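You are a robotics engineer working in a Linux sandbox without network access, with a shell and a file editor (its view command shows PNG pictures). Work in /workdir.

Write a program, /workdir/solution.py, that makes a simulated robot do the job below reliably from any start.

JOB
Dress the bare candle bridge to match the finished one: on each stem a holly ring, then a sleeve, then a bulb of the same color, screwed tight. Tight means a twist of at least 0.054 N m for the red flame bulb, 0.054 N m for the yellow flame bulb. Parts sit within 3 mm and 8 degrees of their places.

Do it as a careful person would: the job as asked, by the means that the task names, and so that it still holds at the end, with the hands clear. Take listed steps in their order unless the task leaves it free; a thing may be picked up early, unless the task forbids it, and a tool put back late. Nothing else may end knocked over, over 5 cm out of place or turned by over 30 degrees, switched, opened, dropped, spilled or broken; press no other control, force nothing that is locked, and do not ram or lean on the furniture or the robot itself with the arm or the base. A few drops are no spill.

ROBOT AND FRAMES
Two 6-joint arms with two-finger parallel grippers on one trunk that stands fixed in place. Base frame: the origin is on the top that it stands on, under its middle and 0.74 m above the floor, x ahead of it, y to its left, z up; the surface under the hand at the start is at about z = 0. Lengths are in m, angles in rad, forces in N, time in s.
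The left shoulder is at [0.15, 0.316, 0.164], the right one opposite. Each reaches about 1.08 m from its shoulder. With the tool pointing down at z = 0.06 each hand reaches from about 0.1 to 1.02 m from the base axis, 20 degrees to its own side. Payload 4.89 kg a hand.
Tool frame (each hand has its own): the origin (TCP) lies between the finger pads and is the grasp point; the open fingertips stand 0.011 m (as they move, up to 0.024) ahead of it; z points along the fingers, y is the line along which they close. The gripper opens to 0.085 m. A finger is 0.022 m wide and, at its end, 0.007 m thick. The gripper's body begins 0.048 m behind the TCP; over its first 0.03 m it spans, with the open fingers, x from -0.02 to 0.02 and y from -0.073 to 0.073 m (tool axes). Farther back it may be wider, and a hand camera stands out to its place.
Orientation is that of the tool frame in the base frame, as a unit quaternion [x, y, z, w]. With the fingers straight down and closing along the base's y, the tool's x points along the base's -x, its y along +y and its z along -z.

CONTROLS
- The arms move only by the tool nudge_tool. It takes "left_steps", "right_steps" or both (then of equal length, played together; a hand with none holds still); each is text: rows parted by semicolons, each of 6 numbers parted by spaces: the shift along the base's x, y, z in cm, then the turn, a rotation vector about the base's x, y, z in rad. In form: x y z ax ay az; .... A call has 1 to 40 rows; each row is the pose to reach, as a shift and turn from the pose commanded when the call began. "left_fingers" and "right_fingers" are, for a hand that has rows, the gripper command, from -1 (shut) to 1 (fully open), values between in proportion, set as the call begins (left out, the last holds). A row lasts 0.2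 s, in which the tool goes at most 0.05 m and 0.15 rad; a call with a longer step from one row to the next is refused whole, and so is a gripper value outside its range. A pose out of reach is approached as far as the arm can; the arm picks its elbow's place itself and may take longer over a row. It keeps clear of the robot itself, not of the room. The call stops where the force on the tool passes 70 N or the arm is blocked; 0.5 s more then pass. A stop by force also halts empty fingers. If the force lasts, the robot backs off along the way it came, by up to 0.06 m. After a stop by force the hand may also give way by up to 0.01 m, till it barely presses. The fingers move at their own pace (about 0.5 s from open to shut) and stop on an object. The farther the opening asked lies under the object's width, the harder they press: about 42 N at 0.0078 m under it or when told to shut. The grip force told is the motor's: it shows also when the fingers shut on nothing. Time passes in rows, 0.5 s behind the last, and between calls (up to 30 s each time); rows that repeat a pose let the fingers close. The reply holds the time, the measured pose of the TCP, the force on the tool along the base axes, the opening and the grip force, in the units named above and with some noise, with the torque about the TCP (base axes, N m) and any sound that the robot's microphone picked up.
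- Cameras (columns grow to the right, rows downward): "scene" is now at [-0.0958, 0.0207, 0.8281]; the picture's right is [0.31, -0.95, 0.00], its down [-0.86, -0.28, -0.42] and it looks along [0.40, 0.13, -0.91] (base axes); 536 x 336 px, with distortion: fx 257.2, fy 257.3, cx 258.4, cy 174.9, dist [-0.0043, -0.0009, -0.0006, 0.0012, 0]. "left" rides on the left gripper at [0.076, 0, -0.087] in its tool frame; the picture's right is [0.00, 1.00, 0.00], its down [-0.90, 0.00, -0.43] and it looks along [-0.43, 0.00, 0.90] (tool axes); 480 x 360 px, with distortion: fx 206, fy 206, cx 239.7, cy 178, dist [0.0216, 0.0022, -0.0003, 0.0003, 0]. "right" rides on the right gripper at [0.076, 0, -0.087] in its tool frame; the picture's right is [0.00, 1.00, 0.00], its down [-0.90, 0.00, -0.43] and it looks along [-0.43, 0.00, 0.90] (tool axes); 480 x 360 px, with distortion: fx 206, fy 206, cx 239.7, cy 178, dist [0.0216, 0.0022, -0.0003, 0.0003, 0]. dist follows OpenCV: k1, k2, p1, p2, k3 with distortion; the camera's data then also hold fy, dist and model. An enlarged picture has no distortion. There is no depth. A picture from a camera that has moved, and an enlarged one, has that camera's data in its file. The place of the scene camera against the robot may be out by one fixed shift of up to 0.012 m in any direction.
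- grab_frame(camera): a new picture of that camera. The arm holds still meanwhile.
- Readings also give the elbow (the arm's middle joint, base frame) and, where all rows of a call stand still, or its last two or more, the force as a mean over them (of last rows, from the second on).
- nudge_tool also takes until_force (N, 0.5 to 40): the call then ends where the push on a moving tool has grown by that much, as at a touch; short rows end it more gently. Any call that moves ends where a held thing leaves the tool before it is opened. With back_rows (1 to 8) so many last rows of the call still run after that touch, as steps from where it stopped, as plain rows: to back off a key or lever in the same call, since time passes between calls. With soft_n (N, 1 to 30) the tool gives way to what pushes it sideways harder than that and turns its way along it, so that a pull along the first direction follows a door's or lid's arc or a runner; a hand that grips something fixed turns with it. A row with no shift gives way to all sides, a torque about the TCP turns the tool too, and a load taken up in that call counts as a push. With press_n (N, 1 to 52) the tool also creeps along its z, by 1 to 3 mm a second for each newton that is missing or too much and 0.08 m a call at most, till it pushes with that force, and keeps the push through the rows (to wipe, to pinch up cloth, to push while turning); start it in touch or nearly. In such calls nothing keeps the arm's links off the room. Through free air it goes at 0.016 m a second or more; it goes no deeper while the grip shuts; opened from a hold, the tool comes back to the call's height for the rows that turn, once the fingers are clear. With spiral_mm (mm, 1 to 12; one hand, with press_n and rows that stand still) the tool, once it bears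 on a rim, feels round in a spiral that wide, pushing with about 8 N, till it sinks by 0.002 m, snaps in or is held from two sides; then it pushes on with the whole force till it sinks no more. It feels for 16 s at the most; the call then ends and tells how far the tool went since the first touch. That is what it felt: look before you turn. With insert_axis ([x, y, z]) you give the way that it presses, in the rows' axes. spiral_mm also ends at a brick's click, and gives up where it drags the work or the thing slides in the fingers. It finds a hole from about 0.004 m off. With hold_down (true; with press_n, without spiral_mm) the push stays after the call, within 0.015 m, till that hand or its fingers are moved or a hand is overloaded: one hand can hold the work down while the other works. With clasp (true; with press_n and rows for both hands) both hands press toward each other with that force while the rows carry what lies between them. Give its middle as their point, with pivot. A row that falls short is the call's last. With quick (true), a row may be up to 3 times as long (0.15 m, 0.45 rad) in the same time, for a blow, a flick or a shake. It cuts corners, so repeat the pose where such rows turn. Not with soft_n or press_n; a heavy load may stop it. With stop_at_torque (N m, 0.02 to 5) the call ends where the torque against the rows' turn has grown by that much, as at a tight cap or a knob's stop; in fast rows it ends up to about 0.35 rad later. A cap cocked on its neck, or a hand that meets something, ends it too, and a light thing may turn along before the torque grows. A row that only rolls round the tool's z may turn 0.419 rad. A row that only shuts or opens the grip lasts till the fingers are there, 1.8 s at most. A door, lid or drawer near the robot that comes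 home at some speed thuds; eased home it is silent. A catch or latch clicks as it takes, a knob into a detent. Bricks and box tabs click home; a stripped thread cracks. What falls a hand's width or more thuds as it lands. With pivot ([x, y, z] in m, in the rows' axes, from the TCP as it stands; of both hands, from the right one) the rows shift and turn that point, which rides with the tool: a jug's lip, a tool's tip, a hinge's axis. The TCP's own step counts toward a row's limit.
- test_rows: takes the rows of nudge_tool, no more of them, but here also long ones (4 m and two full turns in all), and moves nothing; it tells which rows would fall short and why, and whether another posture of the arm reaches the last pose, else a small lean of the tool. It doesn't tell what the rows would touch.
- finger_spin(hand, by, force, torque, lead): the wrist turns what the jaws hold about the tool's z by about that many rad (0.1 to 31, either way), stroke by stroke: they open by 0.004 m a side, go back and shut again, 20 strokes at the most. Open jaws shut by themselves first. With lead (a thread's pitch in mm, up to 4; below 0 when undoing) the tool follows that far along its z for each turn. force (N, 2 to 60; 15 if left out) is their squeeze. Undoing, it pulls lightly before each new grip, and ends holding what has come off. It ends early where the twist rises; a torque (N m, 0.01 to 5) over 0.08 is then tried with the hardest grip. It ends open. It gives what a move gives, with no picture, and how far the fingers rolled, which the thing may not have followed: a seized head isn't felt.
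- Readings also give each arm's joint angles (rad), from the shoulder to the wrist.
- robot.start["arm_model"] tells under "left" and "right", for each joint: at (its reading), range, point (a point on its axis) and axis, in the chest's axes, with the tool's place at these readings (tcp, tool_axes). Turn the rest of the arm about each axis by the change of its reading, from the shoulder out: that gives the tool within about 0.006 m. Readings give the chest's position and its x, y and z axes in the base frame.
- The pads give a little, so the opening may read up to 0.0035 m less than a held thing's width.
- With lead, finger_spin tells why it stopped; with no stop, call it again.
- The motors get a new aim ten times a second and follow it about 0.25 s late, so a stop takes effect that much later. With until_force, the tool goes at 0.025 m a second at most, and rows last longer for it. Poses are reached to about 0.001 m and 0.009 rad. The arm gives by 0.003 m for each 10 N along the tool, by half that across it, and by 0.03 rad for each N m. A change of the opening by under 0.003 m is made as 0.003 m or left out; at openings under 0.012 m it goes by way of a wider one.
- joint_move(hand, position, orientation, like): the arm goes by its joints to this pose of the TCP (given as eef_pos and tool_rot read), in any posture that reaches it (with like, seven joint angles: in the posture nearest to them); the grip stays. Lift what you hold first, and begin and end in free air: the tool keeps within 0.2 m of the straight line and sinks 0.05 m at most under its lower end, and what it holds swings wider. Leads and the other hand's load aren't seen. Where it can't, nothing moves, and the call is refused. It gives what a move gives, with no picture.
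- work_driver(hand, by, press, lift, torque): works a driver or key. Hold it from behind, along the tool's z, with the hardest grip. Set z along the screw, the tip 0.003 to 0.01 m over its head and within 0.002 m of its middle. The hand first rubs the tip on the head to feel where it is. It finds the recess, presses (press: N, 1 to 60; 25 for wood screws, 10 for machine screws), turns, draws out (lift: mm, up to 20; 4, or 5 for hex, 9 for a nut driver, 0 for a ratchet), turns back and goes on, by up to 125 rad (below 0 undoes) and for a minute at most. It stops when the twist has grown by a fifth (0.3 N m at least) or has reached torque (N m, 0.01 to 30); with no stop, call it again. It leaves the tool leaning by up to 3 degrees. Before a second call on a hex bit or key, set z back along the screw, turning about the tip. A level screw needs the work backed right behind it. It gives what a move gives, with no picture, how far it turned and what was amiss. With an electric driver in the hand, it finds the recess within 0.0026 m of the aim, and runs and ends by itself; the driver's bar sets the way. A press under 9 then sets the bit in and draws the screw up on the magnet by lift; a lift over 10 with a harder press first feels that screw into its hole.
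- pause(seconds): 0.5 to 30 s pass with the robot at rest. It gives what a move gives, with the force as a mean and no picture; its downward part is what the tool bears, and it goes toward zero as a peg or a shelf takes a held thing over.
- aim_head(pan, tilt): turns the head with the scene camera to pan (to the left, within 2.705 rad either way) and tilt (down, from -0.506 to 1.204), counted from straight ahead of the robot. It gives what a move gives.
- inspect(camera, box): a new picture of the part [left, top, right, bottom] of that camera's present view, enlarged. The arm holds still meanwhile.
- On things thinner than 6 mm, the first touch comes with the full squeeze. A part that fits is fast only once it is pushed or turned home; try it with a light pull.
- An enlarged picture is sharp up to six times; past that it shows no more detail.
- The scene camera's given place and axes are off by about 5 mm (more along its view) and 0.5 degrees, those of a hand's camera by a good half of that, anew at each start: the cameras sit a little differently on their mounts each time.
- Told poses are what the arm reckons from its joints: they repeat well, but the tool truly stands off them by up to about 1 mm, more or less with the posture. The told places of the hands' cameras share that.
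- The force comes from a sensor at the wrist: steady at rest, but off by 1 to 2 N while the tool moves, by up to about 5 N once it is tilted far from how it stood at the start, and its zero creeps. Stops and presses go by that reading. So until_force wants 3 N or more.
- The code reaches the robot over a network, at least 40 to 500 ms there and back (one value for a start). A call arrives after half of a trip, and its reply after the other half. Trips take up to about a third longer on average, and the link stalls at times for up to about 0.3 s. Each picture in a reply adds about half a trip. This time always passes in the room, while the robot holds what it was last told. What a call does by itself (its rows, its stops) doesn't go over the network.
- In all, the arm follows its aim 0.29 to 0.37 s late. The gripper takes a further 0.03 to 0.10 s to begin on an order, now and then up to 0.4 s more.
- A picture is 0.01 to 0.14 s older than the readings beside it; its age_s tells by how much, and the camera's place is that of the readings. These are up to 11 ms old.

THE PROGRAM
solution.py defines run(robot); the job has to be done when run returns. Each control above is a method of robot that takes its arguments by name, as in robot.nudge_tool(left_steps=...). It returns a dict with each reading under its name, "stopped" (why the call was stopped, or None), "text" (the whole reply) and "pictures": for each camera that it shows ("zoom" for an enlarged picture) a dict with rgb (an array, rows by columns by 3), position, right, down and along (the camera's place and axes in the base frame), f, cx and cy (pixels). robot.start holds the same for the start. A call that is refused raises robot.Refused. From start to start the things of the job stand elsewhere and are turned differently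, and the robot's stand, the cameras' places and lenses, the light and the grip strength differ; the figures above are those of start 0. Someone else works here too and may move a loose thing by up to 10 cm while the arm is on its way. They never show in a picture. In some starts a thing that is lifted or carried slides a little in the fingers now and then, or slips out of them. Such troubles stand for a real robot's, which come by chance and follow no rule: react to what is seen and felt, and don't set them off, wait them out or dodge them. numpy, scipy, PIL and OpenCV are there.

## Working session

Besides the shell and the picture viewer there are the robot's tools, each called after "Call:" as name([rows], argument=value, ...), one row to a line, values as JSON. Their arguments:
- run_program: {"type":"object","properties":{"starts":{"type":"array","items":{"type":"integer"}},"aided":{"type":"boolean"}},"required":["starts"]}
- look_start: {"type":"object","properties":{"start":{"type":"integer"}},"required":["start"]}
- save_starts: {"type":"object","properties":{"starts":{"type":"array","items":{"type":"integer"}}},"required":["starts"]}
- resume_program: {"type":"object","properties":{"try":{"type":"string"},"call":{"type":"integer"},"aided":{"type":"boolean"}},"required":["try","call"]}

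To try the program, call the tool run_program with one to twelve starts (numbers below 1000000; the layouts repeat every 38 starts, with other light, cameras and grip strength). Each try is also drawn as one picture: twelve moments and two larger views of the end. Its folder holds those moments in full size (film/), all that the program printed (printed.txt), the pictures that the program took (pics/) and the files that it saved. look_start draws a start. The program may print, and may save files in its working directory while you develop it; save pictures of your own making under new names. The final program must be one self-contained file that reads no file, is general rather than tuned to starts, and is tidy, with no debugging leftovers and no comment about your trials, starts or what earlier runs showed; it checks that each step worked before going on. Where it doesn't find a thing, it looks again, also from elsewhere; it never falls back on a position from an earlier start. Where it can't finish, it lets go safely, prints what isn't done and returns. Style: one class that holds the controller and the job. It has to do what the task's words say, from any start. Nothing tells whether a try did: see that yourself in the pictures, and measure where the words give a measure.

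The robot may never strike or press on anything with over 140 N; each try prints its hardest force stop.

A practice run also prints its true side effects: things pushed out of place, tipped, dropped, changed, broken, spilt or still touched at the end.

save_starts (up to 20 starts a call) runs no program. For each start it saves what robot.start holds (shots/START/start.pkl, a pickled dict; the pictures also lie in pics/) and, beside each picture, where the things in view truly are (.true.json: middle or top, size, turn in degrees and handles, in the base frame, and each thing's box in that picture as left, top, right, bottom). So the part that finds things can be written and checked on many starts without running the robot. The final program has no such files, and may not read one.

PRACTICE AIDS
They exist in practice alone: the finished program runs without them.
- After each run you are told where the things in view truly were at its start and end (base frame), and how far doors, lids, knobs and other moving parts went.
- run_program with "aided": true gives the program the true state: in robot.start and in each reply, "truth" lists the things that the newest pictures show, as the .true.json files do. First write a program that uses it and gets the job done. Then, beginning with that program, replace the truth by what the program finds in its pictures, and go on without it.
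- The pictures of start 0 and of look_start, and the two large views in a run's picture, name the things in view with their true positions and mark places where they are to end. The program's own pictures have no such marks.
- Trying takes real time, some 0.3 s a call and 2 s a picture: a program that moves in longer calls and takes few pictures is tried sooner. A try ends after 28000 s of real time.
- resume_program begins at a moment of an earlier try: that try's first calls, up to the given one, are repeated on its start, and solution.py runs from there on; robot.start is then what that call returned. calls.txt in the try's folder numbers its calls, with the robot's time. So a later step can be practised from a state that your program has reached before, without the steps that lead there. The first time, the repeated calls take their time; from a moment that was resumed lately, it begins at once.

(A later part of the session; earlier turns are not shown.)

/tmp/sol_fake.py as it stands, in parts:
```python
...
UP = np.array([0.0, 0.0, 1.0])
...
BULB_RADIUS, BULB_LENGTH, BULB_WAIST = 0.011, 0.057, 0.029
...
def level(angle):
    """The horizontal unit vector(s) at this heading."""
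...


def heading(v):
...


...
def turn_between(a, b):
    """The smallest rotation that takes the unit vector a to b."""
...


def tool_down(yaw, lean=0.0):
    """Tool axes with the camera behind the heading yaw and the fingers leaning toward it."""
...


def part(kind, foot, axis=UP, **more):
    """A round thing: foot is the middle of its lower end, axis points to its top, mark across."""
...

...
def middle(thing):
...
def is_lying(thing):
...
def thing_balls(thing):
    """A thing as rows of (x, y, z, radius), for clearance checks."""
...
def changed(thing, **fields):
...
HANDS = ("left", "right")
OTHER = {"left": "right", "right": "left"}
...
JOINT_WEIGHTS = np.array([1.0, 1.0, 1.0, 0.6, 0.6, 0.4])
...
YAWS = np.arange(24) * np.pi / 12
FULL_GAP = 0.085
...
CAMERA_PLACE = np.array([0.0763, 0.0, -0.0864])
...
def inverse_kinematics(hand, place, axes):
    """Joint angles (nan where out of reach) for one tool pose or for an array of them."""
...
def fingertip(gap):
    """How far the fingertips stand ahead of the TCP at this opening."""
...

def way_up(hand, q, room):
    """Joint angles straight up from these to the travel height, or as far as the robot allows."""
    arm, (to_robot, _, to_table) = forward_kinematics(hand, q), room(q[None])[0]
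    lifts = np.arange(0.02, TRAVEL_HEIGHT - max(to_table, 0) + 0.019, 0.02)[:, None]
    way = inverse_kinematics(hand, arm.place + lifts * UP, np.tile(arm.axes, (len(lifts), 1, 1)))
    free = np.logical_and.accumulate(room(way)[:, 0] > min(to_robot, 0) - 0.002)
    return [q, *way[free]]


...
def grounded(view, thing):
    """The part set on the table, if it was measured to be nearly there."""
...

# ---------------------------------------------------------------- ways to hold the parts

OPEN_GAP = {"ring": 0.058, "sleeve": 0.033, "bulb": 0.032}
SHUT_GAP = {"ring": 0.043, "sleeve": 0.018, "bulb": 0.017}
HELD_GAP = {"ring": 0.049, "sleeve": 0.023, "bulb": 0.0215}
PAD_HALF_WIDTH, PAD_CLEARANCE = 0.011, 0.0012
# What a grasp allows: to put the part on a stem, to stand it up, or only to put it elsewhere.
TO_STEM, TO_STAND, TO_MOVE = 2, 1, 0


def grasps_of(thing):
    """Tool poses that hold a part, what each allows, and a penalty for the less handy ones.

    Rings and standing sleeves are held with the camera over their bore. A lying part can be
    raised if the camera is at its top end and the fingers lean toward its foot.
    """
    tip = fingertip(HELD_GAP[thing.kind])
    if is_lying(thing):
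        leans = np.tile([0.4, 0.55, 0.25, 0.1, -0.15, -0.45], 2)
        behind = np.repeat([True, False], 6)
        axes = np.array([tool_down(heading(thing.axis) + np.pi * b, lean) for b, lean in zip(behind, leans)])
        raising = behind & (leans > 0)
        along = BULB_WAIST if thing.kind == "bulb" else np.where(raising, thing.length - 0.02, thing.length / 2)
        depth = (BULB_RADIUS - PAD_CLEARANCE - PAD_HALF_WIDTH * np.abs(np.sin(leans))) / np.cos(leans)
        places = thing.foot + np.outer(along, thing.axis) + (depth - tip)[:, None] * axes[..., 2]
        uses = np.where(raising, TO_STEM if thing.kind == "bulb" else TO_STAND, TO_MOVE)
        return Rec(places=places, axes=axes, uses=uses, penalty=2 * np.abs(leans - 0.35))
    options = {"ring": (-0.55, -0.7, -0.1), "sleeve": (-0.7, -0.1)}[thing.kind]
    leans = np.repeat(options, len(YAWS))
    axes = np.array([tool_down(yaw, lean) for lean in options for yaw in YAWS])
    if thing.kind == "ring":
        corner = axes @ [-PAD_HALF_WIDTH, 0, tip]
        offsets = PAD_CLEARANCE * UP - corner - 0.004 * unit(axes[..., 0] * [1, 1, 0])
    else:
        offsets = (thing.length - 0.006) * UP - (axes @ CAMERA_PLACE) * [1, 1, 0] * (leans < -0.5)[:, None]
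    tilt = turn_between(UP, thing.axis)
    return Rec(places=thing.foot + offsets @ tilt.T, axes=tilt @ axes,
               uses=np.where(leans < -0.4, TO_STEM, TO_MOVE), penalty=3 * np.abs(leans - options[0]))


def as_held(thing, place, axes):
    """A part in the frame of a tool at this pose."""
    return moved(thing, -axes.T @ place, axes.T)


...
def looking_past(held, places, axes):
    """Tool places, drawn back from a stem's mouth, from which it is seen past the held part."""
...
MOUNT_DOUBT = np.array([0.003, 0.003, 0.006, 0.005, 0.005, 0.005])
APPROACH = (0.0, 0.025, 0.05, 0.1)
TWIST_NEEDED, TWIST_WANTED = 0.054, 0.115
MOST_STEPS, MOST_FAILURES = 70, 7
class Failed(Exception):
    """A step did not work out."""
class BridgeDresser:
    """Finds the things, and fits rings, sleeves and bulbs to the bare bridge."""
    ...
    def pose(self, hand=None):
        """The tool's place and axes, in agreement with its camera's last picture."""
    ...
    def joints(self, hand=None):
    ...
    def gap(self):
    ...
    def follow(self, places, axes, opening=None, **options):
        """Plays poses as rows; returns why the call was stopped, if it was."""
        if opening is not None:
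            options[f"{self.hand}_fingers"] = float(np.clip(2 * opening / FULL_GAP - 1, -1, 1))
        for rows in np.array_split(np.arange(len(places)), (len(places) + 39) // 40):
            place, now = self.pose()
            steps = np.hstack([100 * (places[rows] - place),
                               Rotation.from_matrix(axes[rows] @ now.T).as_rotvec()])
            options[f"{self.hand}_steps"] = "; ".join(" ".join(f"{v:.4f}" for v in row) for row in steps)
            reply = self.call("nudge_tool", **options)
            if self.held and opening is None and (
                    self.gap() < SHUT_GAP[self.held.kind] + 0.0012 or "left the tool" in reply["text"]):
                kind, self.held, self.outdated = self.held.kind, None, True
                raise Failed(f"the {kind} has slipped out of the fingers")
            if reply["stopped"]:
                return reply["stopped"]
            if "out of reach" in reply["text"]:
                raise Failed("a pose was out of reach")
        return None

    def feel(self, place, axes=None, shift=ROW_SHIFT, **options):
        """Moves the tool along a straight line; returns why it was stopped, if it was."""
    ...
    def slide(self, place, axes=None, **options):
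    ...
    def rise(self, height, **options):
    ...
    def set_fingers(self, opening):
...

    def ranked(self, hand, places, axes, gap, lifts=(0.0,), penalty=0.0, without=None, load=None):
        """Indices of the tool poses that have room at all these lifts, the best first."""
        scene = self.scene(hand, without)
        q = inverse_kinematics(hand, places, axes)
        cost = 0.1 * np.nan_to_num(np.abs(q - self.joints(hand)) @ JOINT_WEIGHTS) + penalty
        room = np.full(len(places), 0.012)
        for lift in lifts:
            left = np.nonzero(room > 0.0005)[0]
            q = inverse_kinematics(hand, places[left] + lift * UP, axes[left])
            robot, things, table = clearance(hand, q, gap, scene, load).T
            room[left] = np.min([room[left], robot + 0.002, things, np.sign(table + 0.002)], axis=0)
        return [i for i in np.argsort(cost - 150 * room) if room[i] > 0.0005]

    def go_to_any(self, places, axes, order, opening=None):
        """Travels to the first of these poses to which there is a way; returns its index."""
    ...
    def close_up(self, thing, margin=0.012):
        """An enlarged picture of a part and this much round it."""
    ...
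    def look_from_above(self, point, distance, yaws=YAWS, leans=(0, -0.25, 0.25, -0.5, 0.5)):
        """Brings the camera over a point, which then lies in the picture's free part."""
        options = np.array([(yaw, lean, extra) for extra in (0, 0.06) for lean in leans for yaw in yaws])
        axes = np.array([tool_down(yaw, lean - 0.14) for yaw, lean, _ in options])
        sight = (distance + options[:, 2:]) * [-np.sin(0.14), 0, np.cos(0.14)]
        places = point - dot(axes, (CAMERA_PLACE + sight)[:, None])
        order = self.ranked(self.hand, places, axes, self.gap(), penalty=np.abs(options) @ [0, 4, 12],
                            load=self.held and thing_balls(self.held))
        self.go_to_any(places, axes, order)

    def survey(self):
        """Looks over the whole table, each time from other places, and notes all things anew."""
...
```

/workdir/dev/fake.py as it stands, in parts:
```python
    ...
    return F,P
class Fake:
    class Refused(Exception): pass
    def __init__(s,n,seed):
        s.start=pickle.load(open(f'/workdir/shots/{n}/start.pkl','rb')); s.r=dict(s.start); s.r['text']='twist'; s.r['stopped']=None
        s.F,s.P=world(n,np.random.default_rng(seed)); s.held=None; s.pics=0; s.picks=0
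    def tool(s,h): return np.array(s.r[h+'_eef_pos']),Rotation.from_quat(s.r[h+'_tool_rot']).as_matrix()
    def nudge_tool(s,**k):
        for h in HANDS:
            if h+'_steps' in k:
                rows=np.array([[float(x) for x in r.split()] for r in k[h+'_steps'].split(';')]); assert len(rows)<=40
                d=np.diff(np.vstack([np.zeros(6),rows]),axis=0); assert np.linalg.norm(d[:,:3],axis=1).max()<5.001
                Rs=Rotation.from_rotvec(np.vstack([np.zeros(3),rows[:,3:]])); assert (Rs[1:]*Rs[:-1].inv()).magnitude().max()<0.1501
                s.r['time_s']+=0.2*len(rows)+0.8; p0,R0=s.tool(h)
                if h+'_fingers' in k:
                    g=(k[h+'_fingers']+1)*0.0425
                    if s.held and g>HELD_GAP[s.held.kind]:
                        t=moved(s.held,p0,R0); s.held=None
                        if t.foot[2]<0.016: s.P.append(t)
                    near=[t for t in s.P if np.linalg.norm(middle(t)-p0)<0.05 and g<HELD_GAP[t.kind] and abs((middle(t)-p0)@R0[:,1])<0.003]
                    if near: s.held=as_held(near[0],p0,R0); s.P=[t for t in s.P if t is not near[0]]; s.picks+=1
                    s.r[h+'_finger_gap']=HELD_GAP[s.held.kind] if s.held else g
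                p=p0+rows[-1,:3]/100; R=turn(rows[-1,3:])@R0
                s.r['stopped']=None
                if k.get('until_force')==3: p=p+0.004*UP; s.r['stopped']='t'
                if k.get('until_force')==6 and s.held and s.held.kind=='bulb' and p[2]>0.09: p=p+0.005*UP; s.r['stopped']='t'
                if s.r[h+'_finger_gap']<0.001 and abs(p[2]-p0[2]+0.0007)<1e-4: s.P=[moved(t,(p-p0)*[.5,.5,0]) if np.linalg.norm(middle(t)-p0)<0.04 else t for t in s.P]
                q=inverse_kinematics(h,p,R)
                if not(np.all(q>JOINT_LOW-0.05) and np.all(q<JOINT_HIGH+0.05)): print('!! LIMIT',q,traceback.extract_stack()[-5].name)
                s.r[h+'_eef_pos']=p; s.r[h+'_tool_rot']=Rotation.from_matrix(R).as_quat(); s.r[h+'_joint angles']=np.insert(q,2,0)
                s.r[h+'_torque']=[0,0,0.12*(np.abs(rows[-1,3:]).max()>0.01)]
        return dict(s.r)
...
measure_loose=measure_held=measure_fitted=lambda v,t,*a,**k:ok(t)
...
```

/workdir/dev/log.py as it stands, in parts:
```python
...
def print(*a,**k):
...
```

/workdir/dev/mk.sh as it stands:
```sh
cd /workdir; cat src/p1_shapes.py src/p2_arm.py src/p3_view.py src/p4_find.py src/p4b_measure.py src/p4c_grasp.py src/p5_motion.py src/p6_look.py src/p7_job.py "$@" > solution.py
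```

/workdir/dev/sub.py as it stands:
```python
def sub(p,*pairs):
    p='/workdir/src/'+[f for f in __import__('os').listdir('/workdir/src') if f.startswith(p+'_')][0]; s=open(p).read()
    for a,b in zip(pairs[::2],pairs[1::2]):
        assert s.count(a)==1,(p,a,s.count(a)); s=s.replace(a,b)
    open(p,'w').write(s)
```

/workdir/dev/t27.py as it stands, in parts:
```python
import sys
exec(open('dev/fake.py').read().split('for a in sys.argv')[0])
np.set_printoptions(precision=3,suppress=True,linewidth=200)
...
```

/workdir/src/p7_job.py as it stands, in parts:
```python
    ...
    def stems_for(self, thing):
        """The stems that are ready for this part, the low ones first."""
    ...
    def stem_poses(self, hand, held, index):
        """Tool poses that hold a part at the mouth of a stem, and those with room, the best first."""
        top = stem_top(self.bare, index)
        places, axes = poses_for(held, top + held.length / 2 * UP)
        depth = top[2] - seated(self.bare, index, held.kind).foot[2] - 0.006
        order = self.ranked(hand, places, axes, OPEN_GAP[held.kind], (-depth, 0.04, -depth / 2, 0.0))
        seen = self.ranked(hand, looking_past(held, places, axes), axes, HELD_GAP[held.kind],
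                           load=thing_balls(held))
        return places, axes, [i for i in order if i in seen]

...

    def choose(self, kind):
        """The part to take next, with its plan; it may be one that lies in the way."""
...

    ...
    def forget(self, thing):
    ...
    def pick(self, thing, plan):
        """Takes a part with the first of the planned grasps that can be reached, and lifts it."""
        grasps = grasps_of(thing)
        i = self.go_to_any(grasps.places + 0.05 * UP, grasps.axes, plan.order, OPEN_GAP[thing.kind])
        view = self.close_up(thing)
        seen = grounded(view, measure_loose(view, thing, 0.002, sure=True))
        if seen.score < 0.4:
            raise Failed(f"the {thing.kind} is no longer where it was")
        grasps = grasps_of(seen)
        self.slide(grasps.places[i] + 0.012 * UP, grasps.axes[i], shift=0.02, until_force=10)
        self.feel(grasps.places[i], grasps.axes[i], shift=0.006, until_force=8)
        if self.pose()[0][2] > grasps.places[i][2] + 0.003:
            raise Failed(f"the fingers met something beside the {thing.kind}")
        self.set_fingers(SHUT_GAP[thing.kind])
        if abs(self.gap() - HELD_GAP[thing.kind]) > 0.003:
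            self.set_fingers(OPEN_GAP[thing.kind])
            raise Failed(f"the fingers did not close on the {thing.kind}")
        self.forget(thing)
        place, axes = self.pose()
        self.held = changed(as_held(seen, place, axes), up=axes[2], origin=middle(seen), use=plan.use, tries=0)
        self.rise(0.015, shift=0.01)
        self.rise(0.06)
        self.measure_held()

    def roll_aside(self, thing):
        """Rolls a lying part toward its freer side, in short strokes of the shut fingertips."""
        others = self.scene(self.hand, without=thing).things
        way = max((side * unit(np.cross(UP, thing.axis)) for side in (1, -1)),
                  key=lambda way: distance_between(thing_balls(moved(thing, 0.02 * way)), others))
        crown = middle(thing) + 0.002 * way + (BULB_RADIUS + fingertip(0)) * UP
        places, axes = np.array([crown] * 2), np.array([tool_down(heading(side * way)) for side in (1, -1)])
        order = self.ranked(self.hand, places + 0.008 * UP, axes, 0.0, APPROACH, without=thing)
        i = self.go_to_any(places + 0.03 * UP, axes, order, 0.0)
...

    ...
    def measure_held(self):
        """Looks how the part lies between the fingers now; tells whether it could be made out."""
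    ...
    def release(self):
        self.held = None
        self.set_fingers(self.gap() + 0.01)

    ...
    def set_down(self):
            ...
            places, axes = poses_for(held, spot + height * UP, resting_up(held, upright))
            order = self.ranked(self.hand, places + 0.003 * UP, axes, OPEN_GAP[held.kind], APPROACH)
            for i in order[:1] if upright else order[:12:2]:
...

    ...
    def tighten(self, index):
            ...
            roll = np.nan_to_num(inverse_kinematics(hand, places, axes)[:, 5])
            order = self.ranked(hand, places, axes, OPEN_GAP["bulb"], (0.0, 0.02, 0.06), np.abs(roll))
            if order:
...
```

```bash
cd /workdir; python3 - <<'E'
exec(open('/workdir/dev/sub.py').read())
s=open('src/p4c_grasp.py').read()
j=s.index('def as_held(')
s='''# ---------------------------------------------------------------- ways to hold the parts

WIDTH = {"ring": 0.049, "sleeve": 0.023, "bulb": 0.0215}
PLAY, SQUEEZE = 0.01, 0.005
PAD_HALF_WIDTH, PAD_CLEARANCE = 0.011, 0.0012
# What a grasp allows: to put the part on a stem, to stand it up, or only to put it elsewhere.
TO_STEM, TO_STAND, TO_MOVE = 2, 1, 0


def grasp_lying(thing, skew, lean):
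    """A lying part is raised with the camera at its top end and the fingers leaning to its foot."""
    endwise, askew = abs(np.sin(skew)) > 0.9, 0.1 < abs(np.sin(skew)) < 0.9
    raising = skew == 0 and 0 < lean < 0.6
    width = thing.length if endwise else WIDTH[thing.kind]
    axes = tool_down(heading(-thing.axis) + skew, lean)
    point = middle(thing) if thing.kind == "bulb" or not raising else thing.foot + (thing.length - 0.02) * thing.axis
    across = 0.005 * np.sign(lean) * endwise
    depth = (BULB_RADIUS - PAD_CLEARANCE - (PAD_HALF_WIDTH - abs(across)) * abs(np.sin(lean))) / np.cos(lean)
    return Rec(place=point + axes @ [-across, 0, depth - fingertip(width)], axes=axes, width=width,
               opening=width + PLAY * (1 + askew), penalty=2 * abs(lean - 0.35) + 2 * endwise + 3 * askew,
               use=TO_MOVE if not raising else TO_STEM if thing.kind == "bulb" else TO_STAND)


def grasp_standing(thing, yaw, lean):
    """A ring or a standing sleeve goes to its stem with the camera over its bore."""
    width, axes = WIDTH[thing.kind], tool_down(yaw, lean)
    if thing.kind == "ring":
        corner = axes @ [-PAD_HALF_WIDTH, 0, fingertip(width)]
        offset = PAD_CLEARANCE * UP - corner + 0.004 * level(yaw)
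    else:
        offset = (thing.length - 0.006) * UP - (axes @ CAMERA_PLACE) * [1, 1, 0] * (lean < -0.5)
    tilt = turn_between(UP, thing.axis)
    return Rec(place=thing.foot + tilt @ offset, axes=tilt @ axes, width=width, opening=width + PLAY,
               penalty=3 * abs(lean + 0.6), use=TO_STEM if lean < -0.4 else TO_MOVE)


def grasps_of(thing):
    """Tool poses that hold a part, each with a way to it from straight above and one from behind."""
    if is_lying(thing):
        skews = np.add.outer([0, np.pi], [0, -0.35, 0.35, np.pi / 2]).ravel()
        leans = (0.4, 0.55, 0.25, 0.1, 0.75, -0.15, -0.45, -0.75)
        grasps = [grasp_lying(thing, skew, lean) for skew in skews for lean in leans]
    else:
        leans = {"ring": (-0.55, -0.7, -0.1), "sleeve": (-0.7, -0.1)}[thing.kind]
        grasps = [grasp_standing(thing, yaw, lean) for lean in leans for yaw in YAWS]
    return [changed(grasp, above=grasp.place + 0.012 * UP + 0.038 * way, penalty=grasp.penalty + extra)
            for grasp in grasps if grasp.opening < FULL_GAP for way, extra in ((UP, 0), (-grasp.axes[:, 2], 1.5))]


def stacked(records, field):
    return np.array([getattr(record, field) for record in records])


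'''+s[j:]
open('src/p4c_grasp.py','w').write(s)
sub('p5','''    def ranked(self, hand, places, axes, gap, lifts=(0.0,), penalty=0.0, without=None, load=None):
        """Indices of the tool poses that have room at all these lifts, the best first."""
        scene = self.scene(hand, without)
        q = inverse_kinematics(hand, places, axes)
        cost = 0.1 * np.nan_to_num(np.abs(q - self.joints(hand)) @ JOINT_WEIGHTS) + penalty
        room = np.full(len(places), 0.012)
        for lift in lifts:
            left = np.nonzero(room > 0.0005)[0]
            q = inverse_kinematics(hand, places[left] + lift * UP, axes[left])
''','''    def ranked(self, hand, stages, axes, gap, penalty=0.0, without=None, load=None):
        """Indices of the tool's axes that have room at their places in all stages, the best first."""
        scene = self.scene(hand, without)
        q = inverse_kinematics(hand, stages[0], axes)
        cost = 0.1 * np.nan_to_num(np.abs(q - self.joints(hand)) @ JOINT_WEIGHTS) + penalty
        room = np.full(len(axes), 0.012)
        for places in stages:
            left = np.nonzero(room > 0.0005)[0]
            q = inverse_kinematics(hand, places[left], axes[left])
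''','self.gap() < SHUT_GAP[self.held.kind] + 0.0012','self.gap() < self.held.width - SQUEEZE + 0.0012')
sub('p2','def way_up(','''def lifted(places, *heights):
    return [places + height * UP for height in heights]


def way_up(''')
sub('p6','self.ranked(self.hand, places, axes,','self.ranked(self.hand, [places], axes,')
s=open('src/p7_job.py').read()
def cut(s,a,b,new):
    i=s.index(a); j=s.index(b,i); return s[:i]+new+s[j:]
s=cut(s,'        order = self.ranked(hand, places, axes, OPEN_GAP[held.kind], (-depth','    def choose(','''        gap = WIDTH[held.kind]
        order = self.ranked(hand, lifted(places, -depth, 0.04, -depth / 2, 0.0), axes, gap + PLAY)
        seen = self.ranked(hand, [looking_past(held, places, axes)], axes, gap, load=thing_balls(held))
        return places, axes, [i for i in order if i in seen]

    def free_grasps(self, hand, thing, grasps):
        """Indices of the grasps for which this hand has room, the best first."""
        places, axes, above = (stacked(grasps, field) for field in ("place", "axes", "above"))
        stages = [places, places + 0.012 * UP, (places + above) / 2, *lifted(above, 0.0, 0.025, 0.05)]
        openings, penalty, order = stacked(grasps, "opening"), stacked(grasps, "penalty"), []
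        for opening in np.unique(openings):
            group = np.nonzero(openings == opening)[0]
            order += list(group[self.ranked(
                hand, [stage[group] for stage in stages], axes[group], opening, penalty[group], thing)])
        return order

    def plan(self, thing):
        """The most useful way to take a part: a hand, grasps in order, and what they allow."""
        grasps, plans = grasps_of(thing), []
        for hand in (self.hand, OTHER[self.hand]):
            order = self.free_grasps(hand, thing, grasps)
            direct = [i for i in order if grasps[i].use == TO_STEM]
            for i in direct[:4]:
                held = as_held(thing, grasps[i].place, grasps[i].axes)
                if any(len(self.stem_poses(hand, held, index)[2]) > 1 for index in self.stems_for(thing)):
                    return Rec(hand=hand, order=[i] + [j for j in direct if j != i], use=TO_STEM)
            standing = [i for i in order if grasps[i].use == TO_STAND]
            plans += [Rec(hand=hand, order=indices, use=use)
                      for use, indices in ((TO_STAND, standing), (TO_MOVE, order)) if indices]
        return max(plans, key=lambda plan: (plan.use, -grasps[plan.order[0]].opening), default=None)

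''')
s=cut(s,'        grasps = grasps_of(thing)\n        i = self.go_to_any','    def roll_aside','''        grasps = grasps_of(thing)
        opening = grasps[plan.order[0]].opening
        order = [i for i in plan.order if grasps[i].opening == opening]
        i = self.go_to_any(stacked(grasps, "above"), stacked(grasps, "axes"), order, opening)
        view = self.close_up(thing)
        seen = grounded(view, measure_loose(view, thing, 0.002, sure=True))
        if seen.score < 0.4:
            raise Failed(f"the {thing.kind} is no longer where it was")
        grasp = grasps_of(seen)[i]
        if not self.feel(grasp.place + 0.012 * UP, grasp.axes, shift=0.02, until_force=10):
            self.feel(grasp.place, grasp.axes, shift=0.006, until_force=8)
        is_down = self.pose()[0][2] < grasp.place[2] + 0.003
        if is_down:
            self.set_fingers(grasp.width - SQUEEZE)
        place, axes = self.pose()
        if is_down and -0.003 < self.gap() - grasp.width < opening - grasp.width - 0.004:
            self.forget(thing)
            self.held = changed(as_held(seen, place, axes), width=grasp.width, up=axes[2],
                                origin=middle(seen), use=plan.use, tries=0)
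        else:
            self.set_fingers(opening)
        self.rise(0.012, shift=0.01)
        self.slide(grasp.above)
        if not self.held:
            raise Failed(f"the fingers did not get hold of the {thing.kind}")

''')
s=s.replace('self.ranked(self.hand, places + 0.008 * UP, axes, 0.0, APPROACH, without=thing)','self.ranked(self.hand, lifted(places, 0.008, 0.03, 0.07), axes, 0.0, without=thing)')
s=s.replace('self.ranked(self.hand, places + 0.003 * UP, axes, OPEN_GAP[held.kind], APPROACH)','self.ranked(self.hand, lifted(places, 0.003, 0.025, 0.05, 0.1), axes, held.width + PLAY)')
s=s.replace('self.ranked(hand, places, axes, OPEN_GAP["bulb"], (0.0, 0.02, 0.06), np.abs(roll))','self.ranked(hand, lifted(places, 0.0, 0.02, 0.06), axes, OPEN_GAP["bulb"], np.abs(roll))')
import re
s=re.sub(r'OPEN_GAP\[(.*?)\]',r'WIDTH[\1] + PLAY',s); s=re.sub(r'SHUT_GAP\[(.*?)\]',r'WIDTH[\1] - SQUEEZE',s)
s=s.replace('self.set_fingers(self.gap() + 0.01)','self.set_fingers(self.gap() + PLAY)')
s=s.replace('''        self.measure_held()
        axes = turn_between(axes @ resting_up''','''        if held.width == WIDTH[held.kind]:
            self.measure_held()
        axes = turn_between(axes @ resting_up''')
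open('src/p7_job.py','w').write(s)
sub('p5','APPROACH = (0.0, 0.025, 0.05, 0.1)\n','')
s=open('dev/fake.py').read()
s=s.replace("s.held and g>HELD_GAP[s.held.kind]","s.held and g>s.w").replace("g<HELD_GAP[t.kind] and","g<wid(t,R0) and").replace("s.picks+=1","s.picks+=1; s.w=wid(near[0],R0)").replace("HELD_GAP[s.held.kind] if","s.w if").replace("class Fake:","wid=lambda t,R:t.length if abs(t.axis@R[:,1])>0.9 else WIDTH[t.kind]\nclass Fake:")
open('dev/fake.py','w').write(s)
E
grep -n "HELD_GAP\|OPEN_GAP\|SHUT_GAP" src/*.py; sh dev/mk.sh; cp solution.py /tmp/sol_fake.py; cat > dev/t29.py <<'E'
import sys
exec(open('dev/fake.py').read().split('for a in sys.argv')[0])
W=Fake(3,3); d=BridgeDresser(W); d.survey(); d.parts=[]; d.boards=[]; d.bare.foot[:2]=(0.42,0.0)
for kind,L in (('bulb',0.057),('sleeve',0.085)):
  for c in ((0.175,-0.366),(0.149,-0.3),(0.202,-0.37),(0.223,-0.414),(0.2,-0.45),(0.063,-0.27),(0.11,0.0),(0.02,-0.1)):
    row=''
    for a in YAWS[:12]:
        t=part(kind,np.array([*c,0.011])-L/2*level(a),level(a),length=L); g=grasps_of(t); o=[d.free_grasps(h,t,g) for h in HANDS]
        row+=' '+''.join('.' if not x else 'E' if g[x[0]].width>0.05 else 'S' if g[x[0]].opening>0.04 else 'n' for x in o)
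    print(kind,c,row)
for kind,L in (('ring',0.012),('sleeve',0.06),('sleeve',0.085)):
    print(kind,L,[[len(d.free_grasps(h,t,grasps_of(t))) for h in HANDS] for c in ((0.175,-0.366),(0.149,-0.3),(0.2,-0.45),(0.063,-0.29),(0.094,0.0),(0.008,0.098),(0.06,0.07)) for t in [part(kind,[*c,0],length=L)]])
E
python3 dev/t29.py
```

```text
bulb (0.175, -0.366)  nn nn nn nn nn nn Sn ES EE EE SE nS
bulb (0.149, -0.3)  nS nn nn nn nn nn nn nn nn SS SE nE
bulb (0.202, -0.37)  nn nn nn nn nn nn nn SS EE SS nS nn
bulb (0.223, -0.414)  nn nn nn nn nn nn nS SE ES Sn nn nn
bulb (0.2, -0.45)  Sn nn nn nn nn SS .E EE ES En .n .n
bulb (0.063, -0.27)  SS nE nS nn nn nn nn nn nn nn nn nS
bulb (0.11, 0.0)  nn nn nn nn nn nn nn nn nn nn nn nn
bulb (0.02, -0.1)  nn Sn nn nn nn nn nn nn nn nn nn nn
sleeve (0.175, -0.366)  nn nn nn nn nn nn nn .S .. .. S. nS
sleeve (0.149, -0.3)  nS nn nn nn nn nn nn nn nn nS S. n.
sleeve (0.202, -0.37)  nn nn nn nn nn nn nn SS .. SS nS nn
sleeve (0.223, -0.414)  nn nn nn nn nn nn nS S. .S Sn Sn nn
sleeve (0.2, -0.45)  Sn nn nn nn nn SS .. .. .S .n .n .n
sleeve (0.063, -0.27)  SS n. nS nn nn nn nn nn nn nn nn nS
sleeve (0.11, 0.0)  nn nn nn nn nn nn nn nn nn nn nn nn
sleeve (0.02, -0.1)  nn Sn nn nn nn nn nn nn nn nn nn nn
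ring 0.012 [[10, 8], [30, 22], [6, 18], [2, 9], [20, 20], [24, 37], [7, 27]]
sleeve 0.06 [[8, 7], [16, 14], [4, 14], [4, 9], [5, 5], [44, 20], [16, 26]]
sleeve 0.085 [[8, 7], [16, 17], [3, 14], [5, 9], [1, 1], [52, 21], [20, 30]]
```

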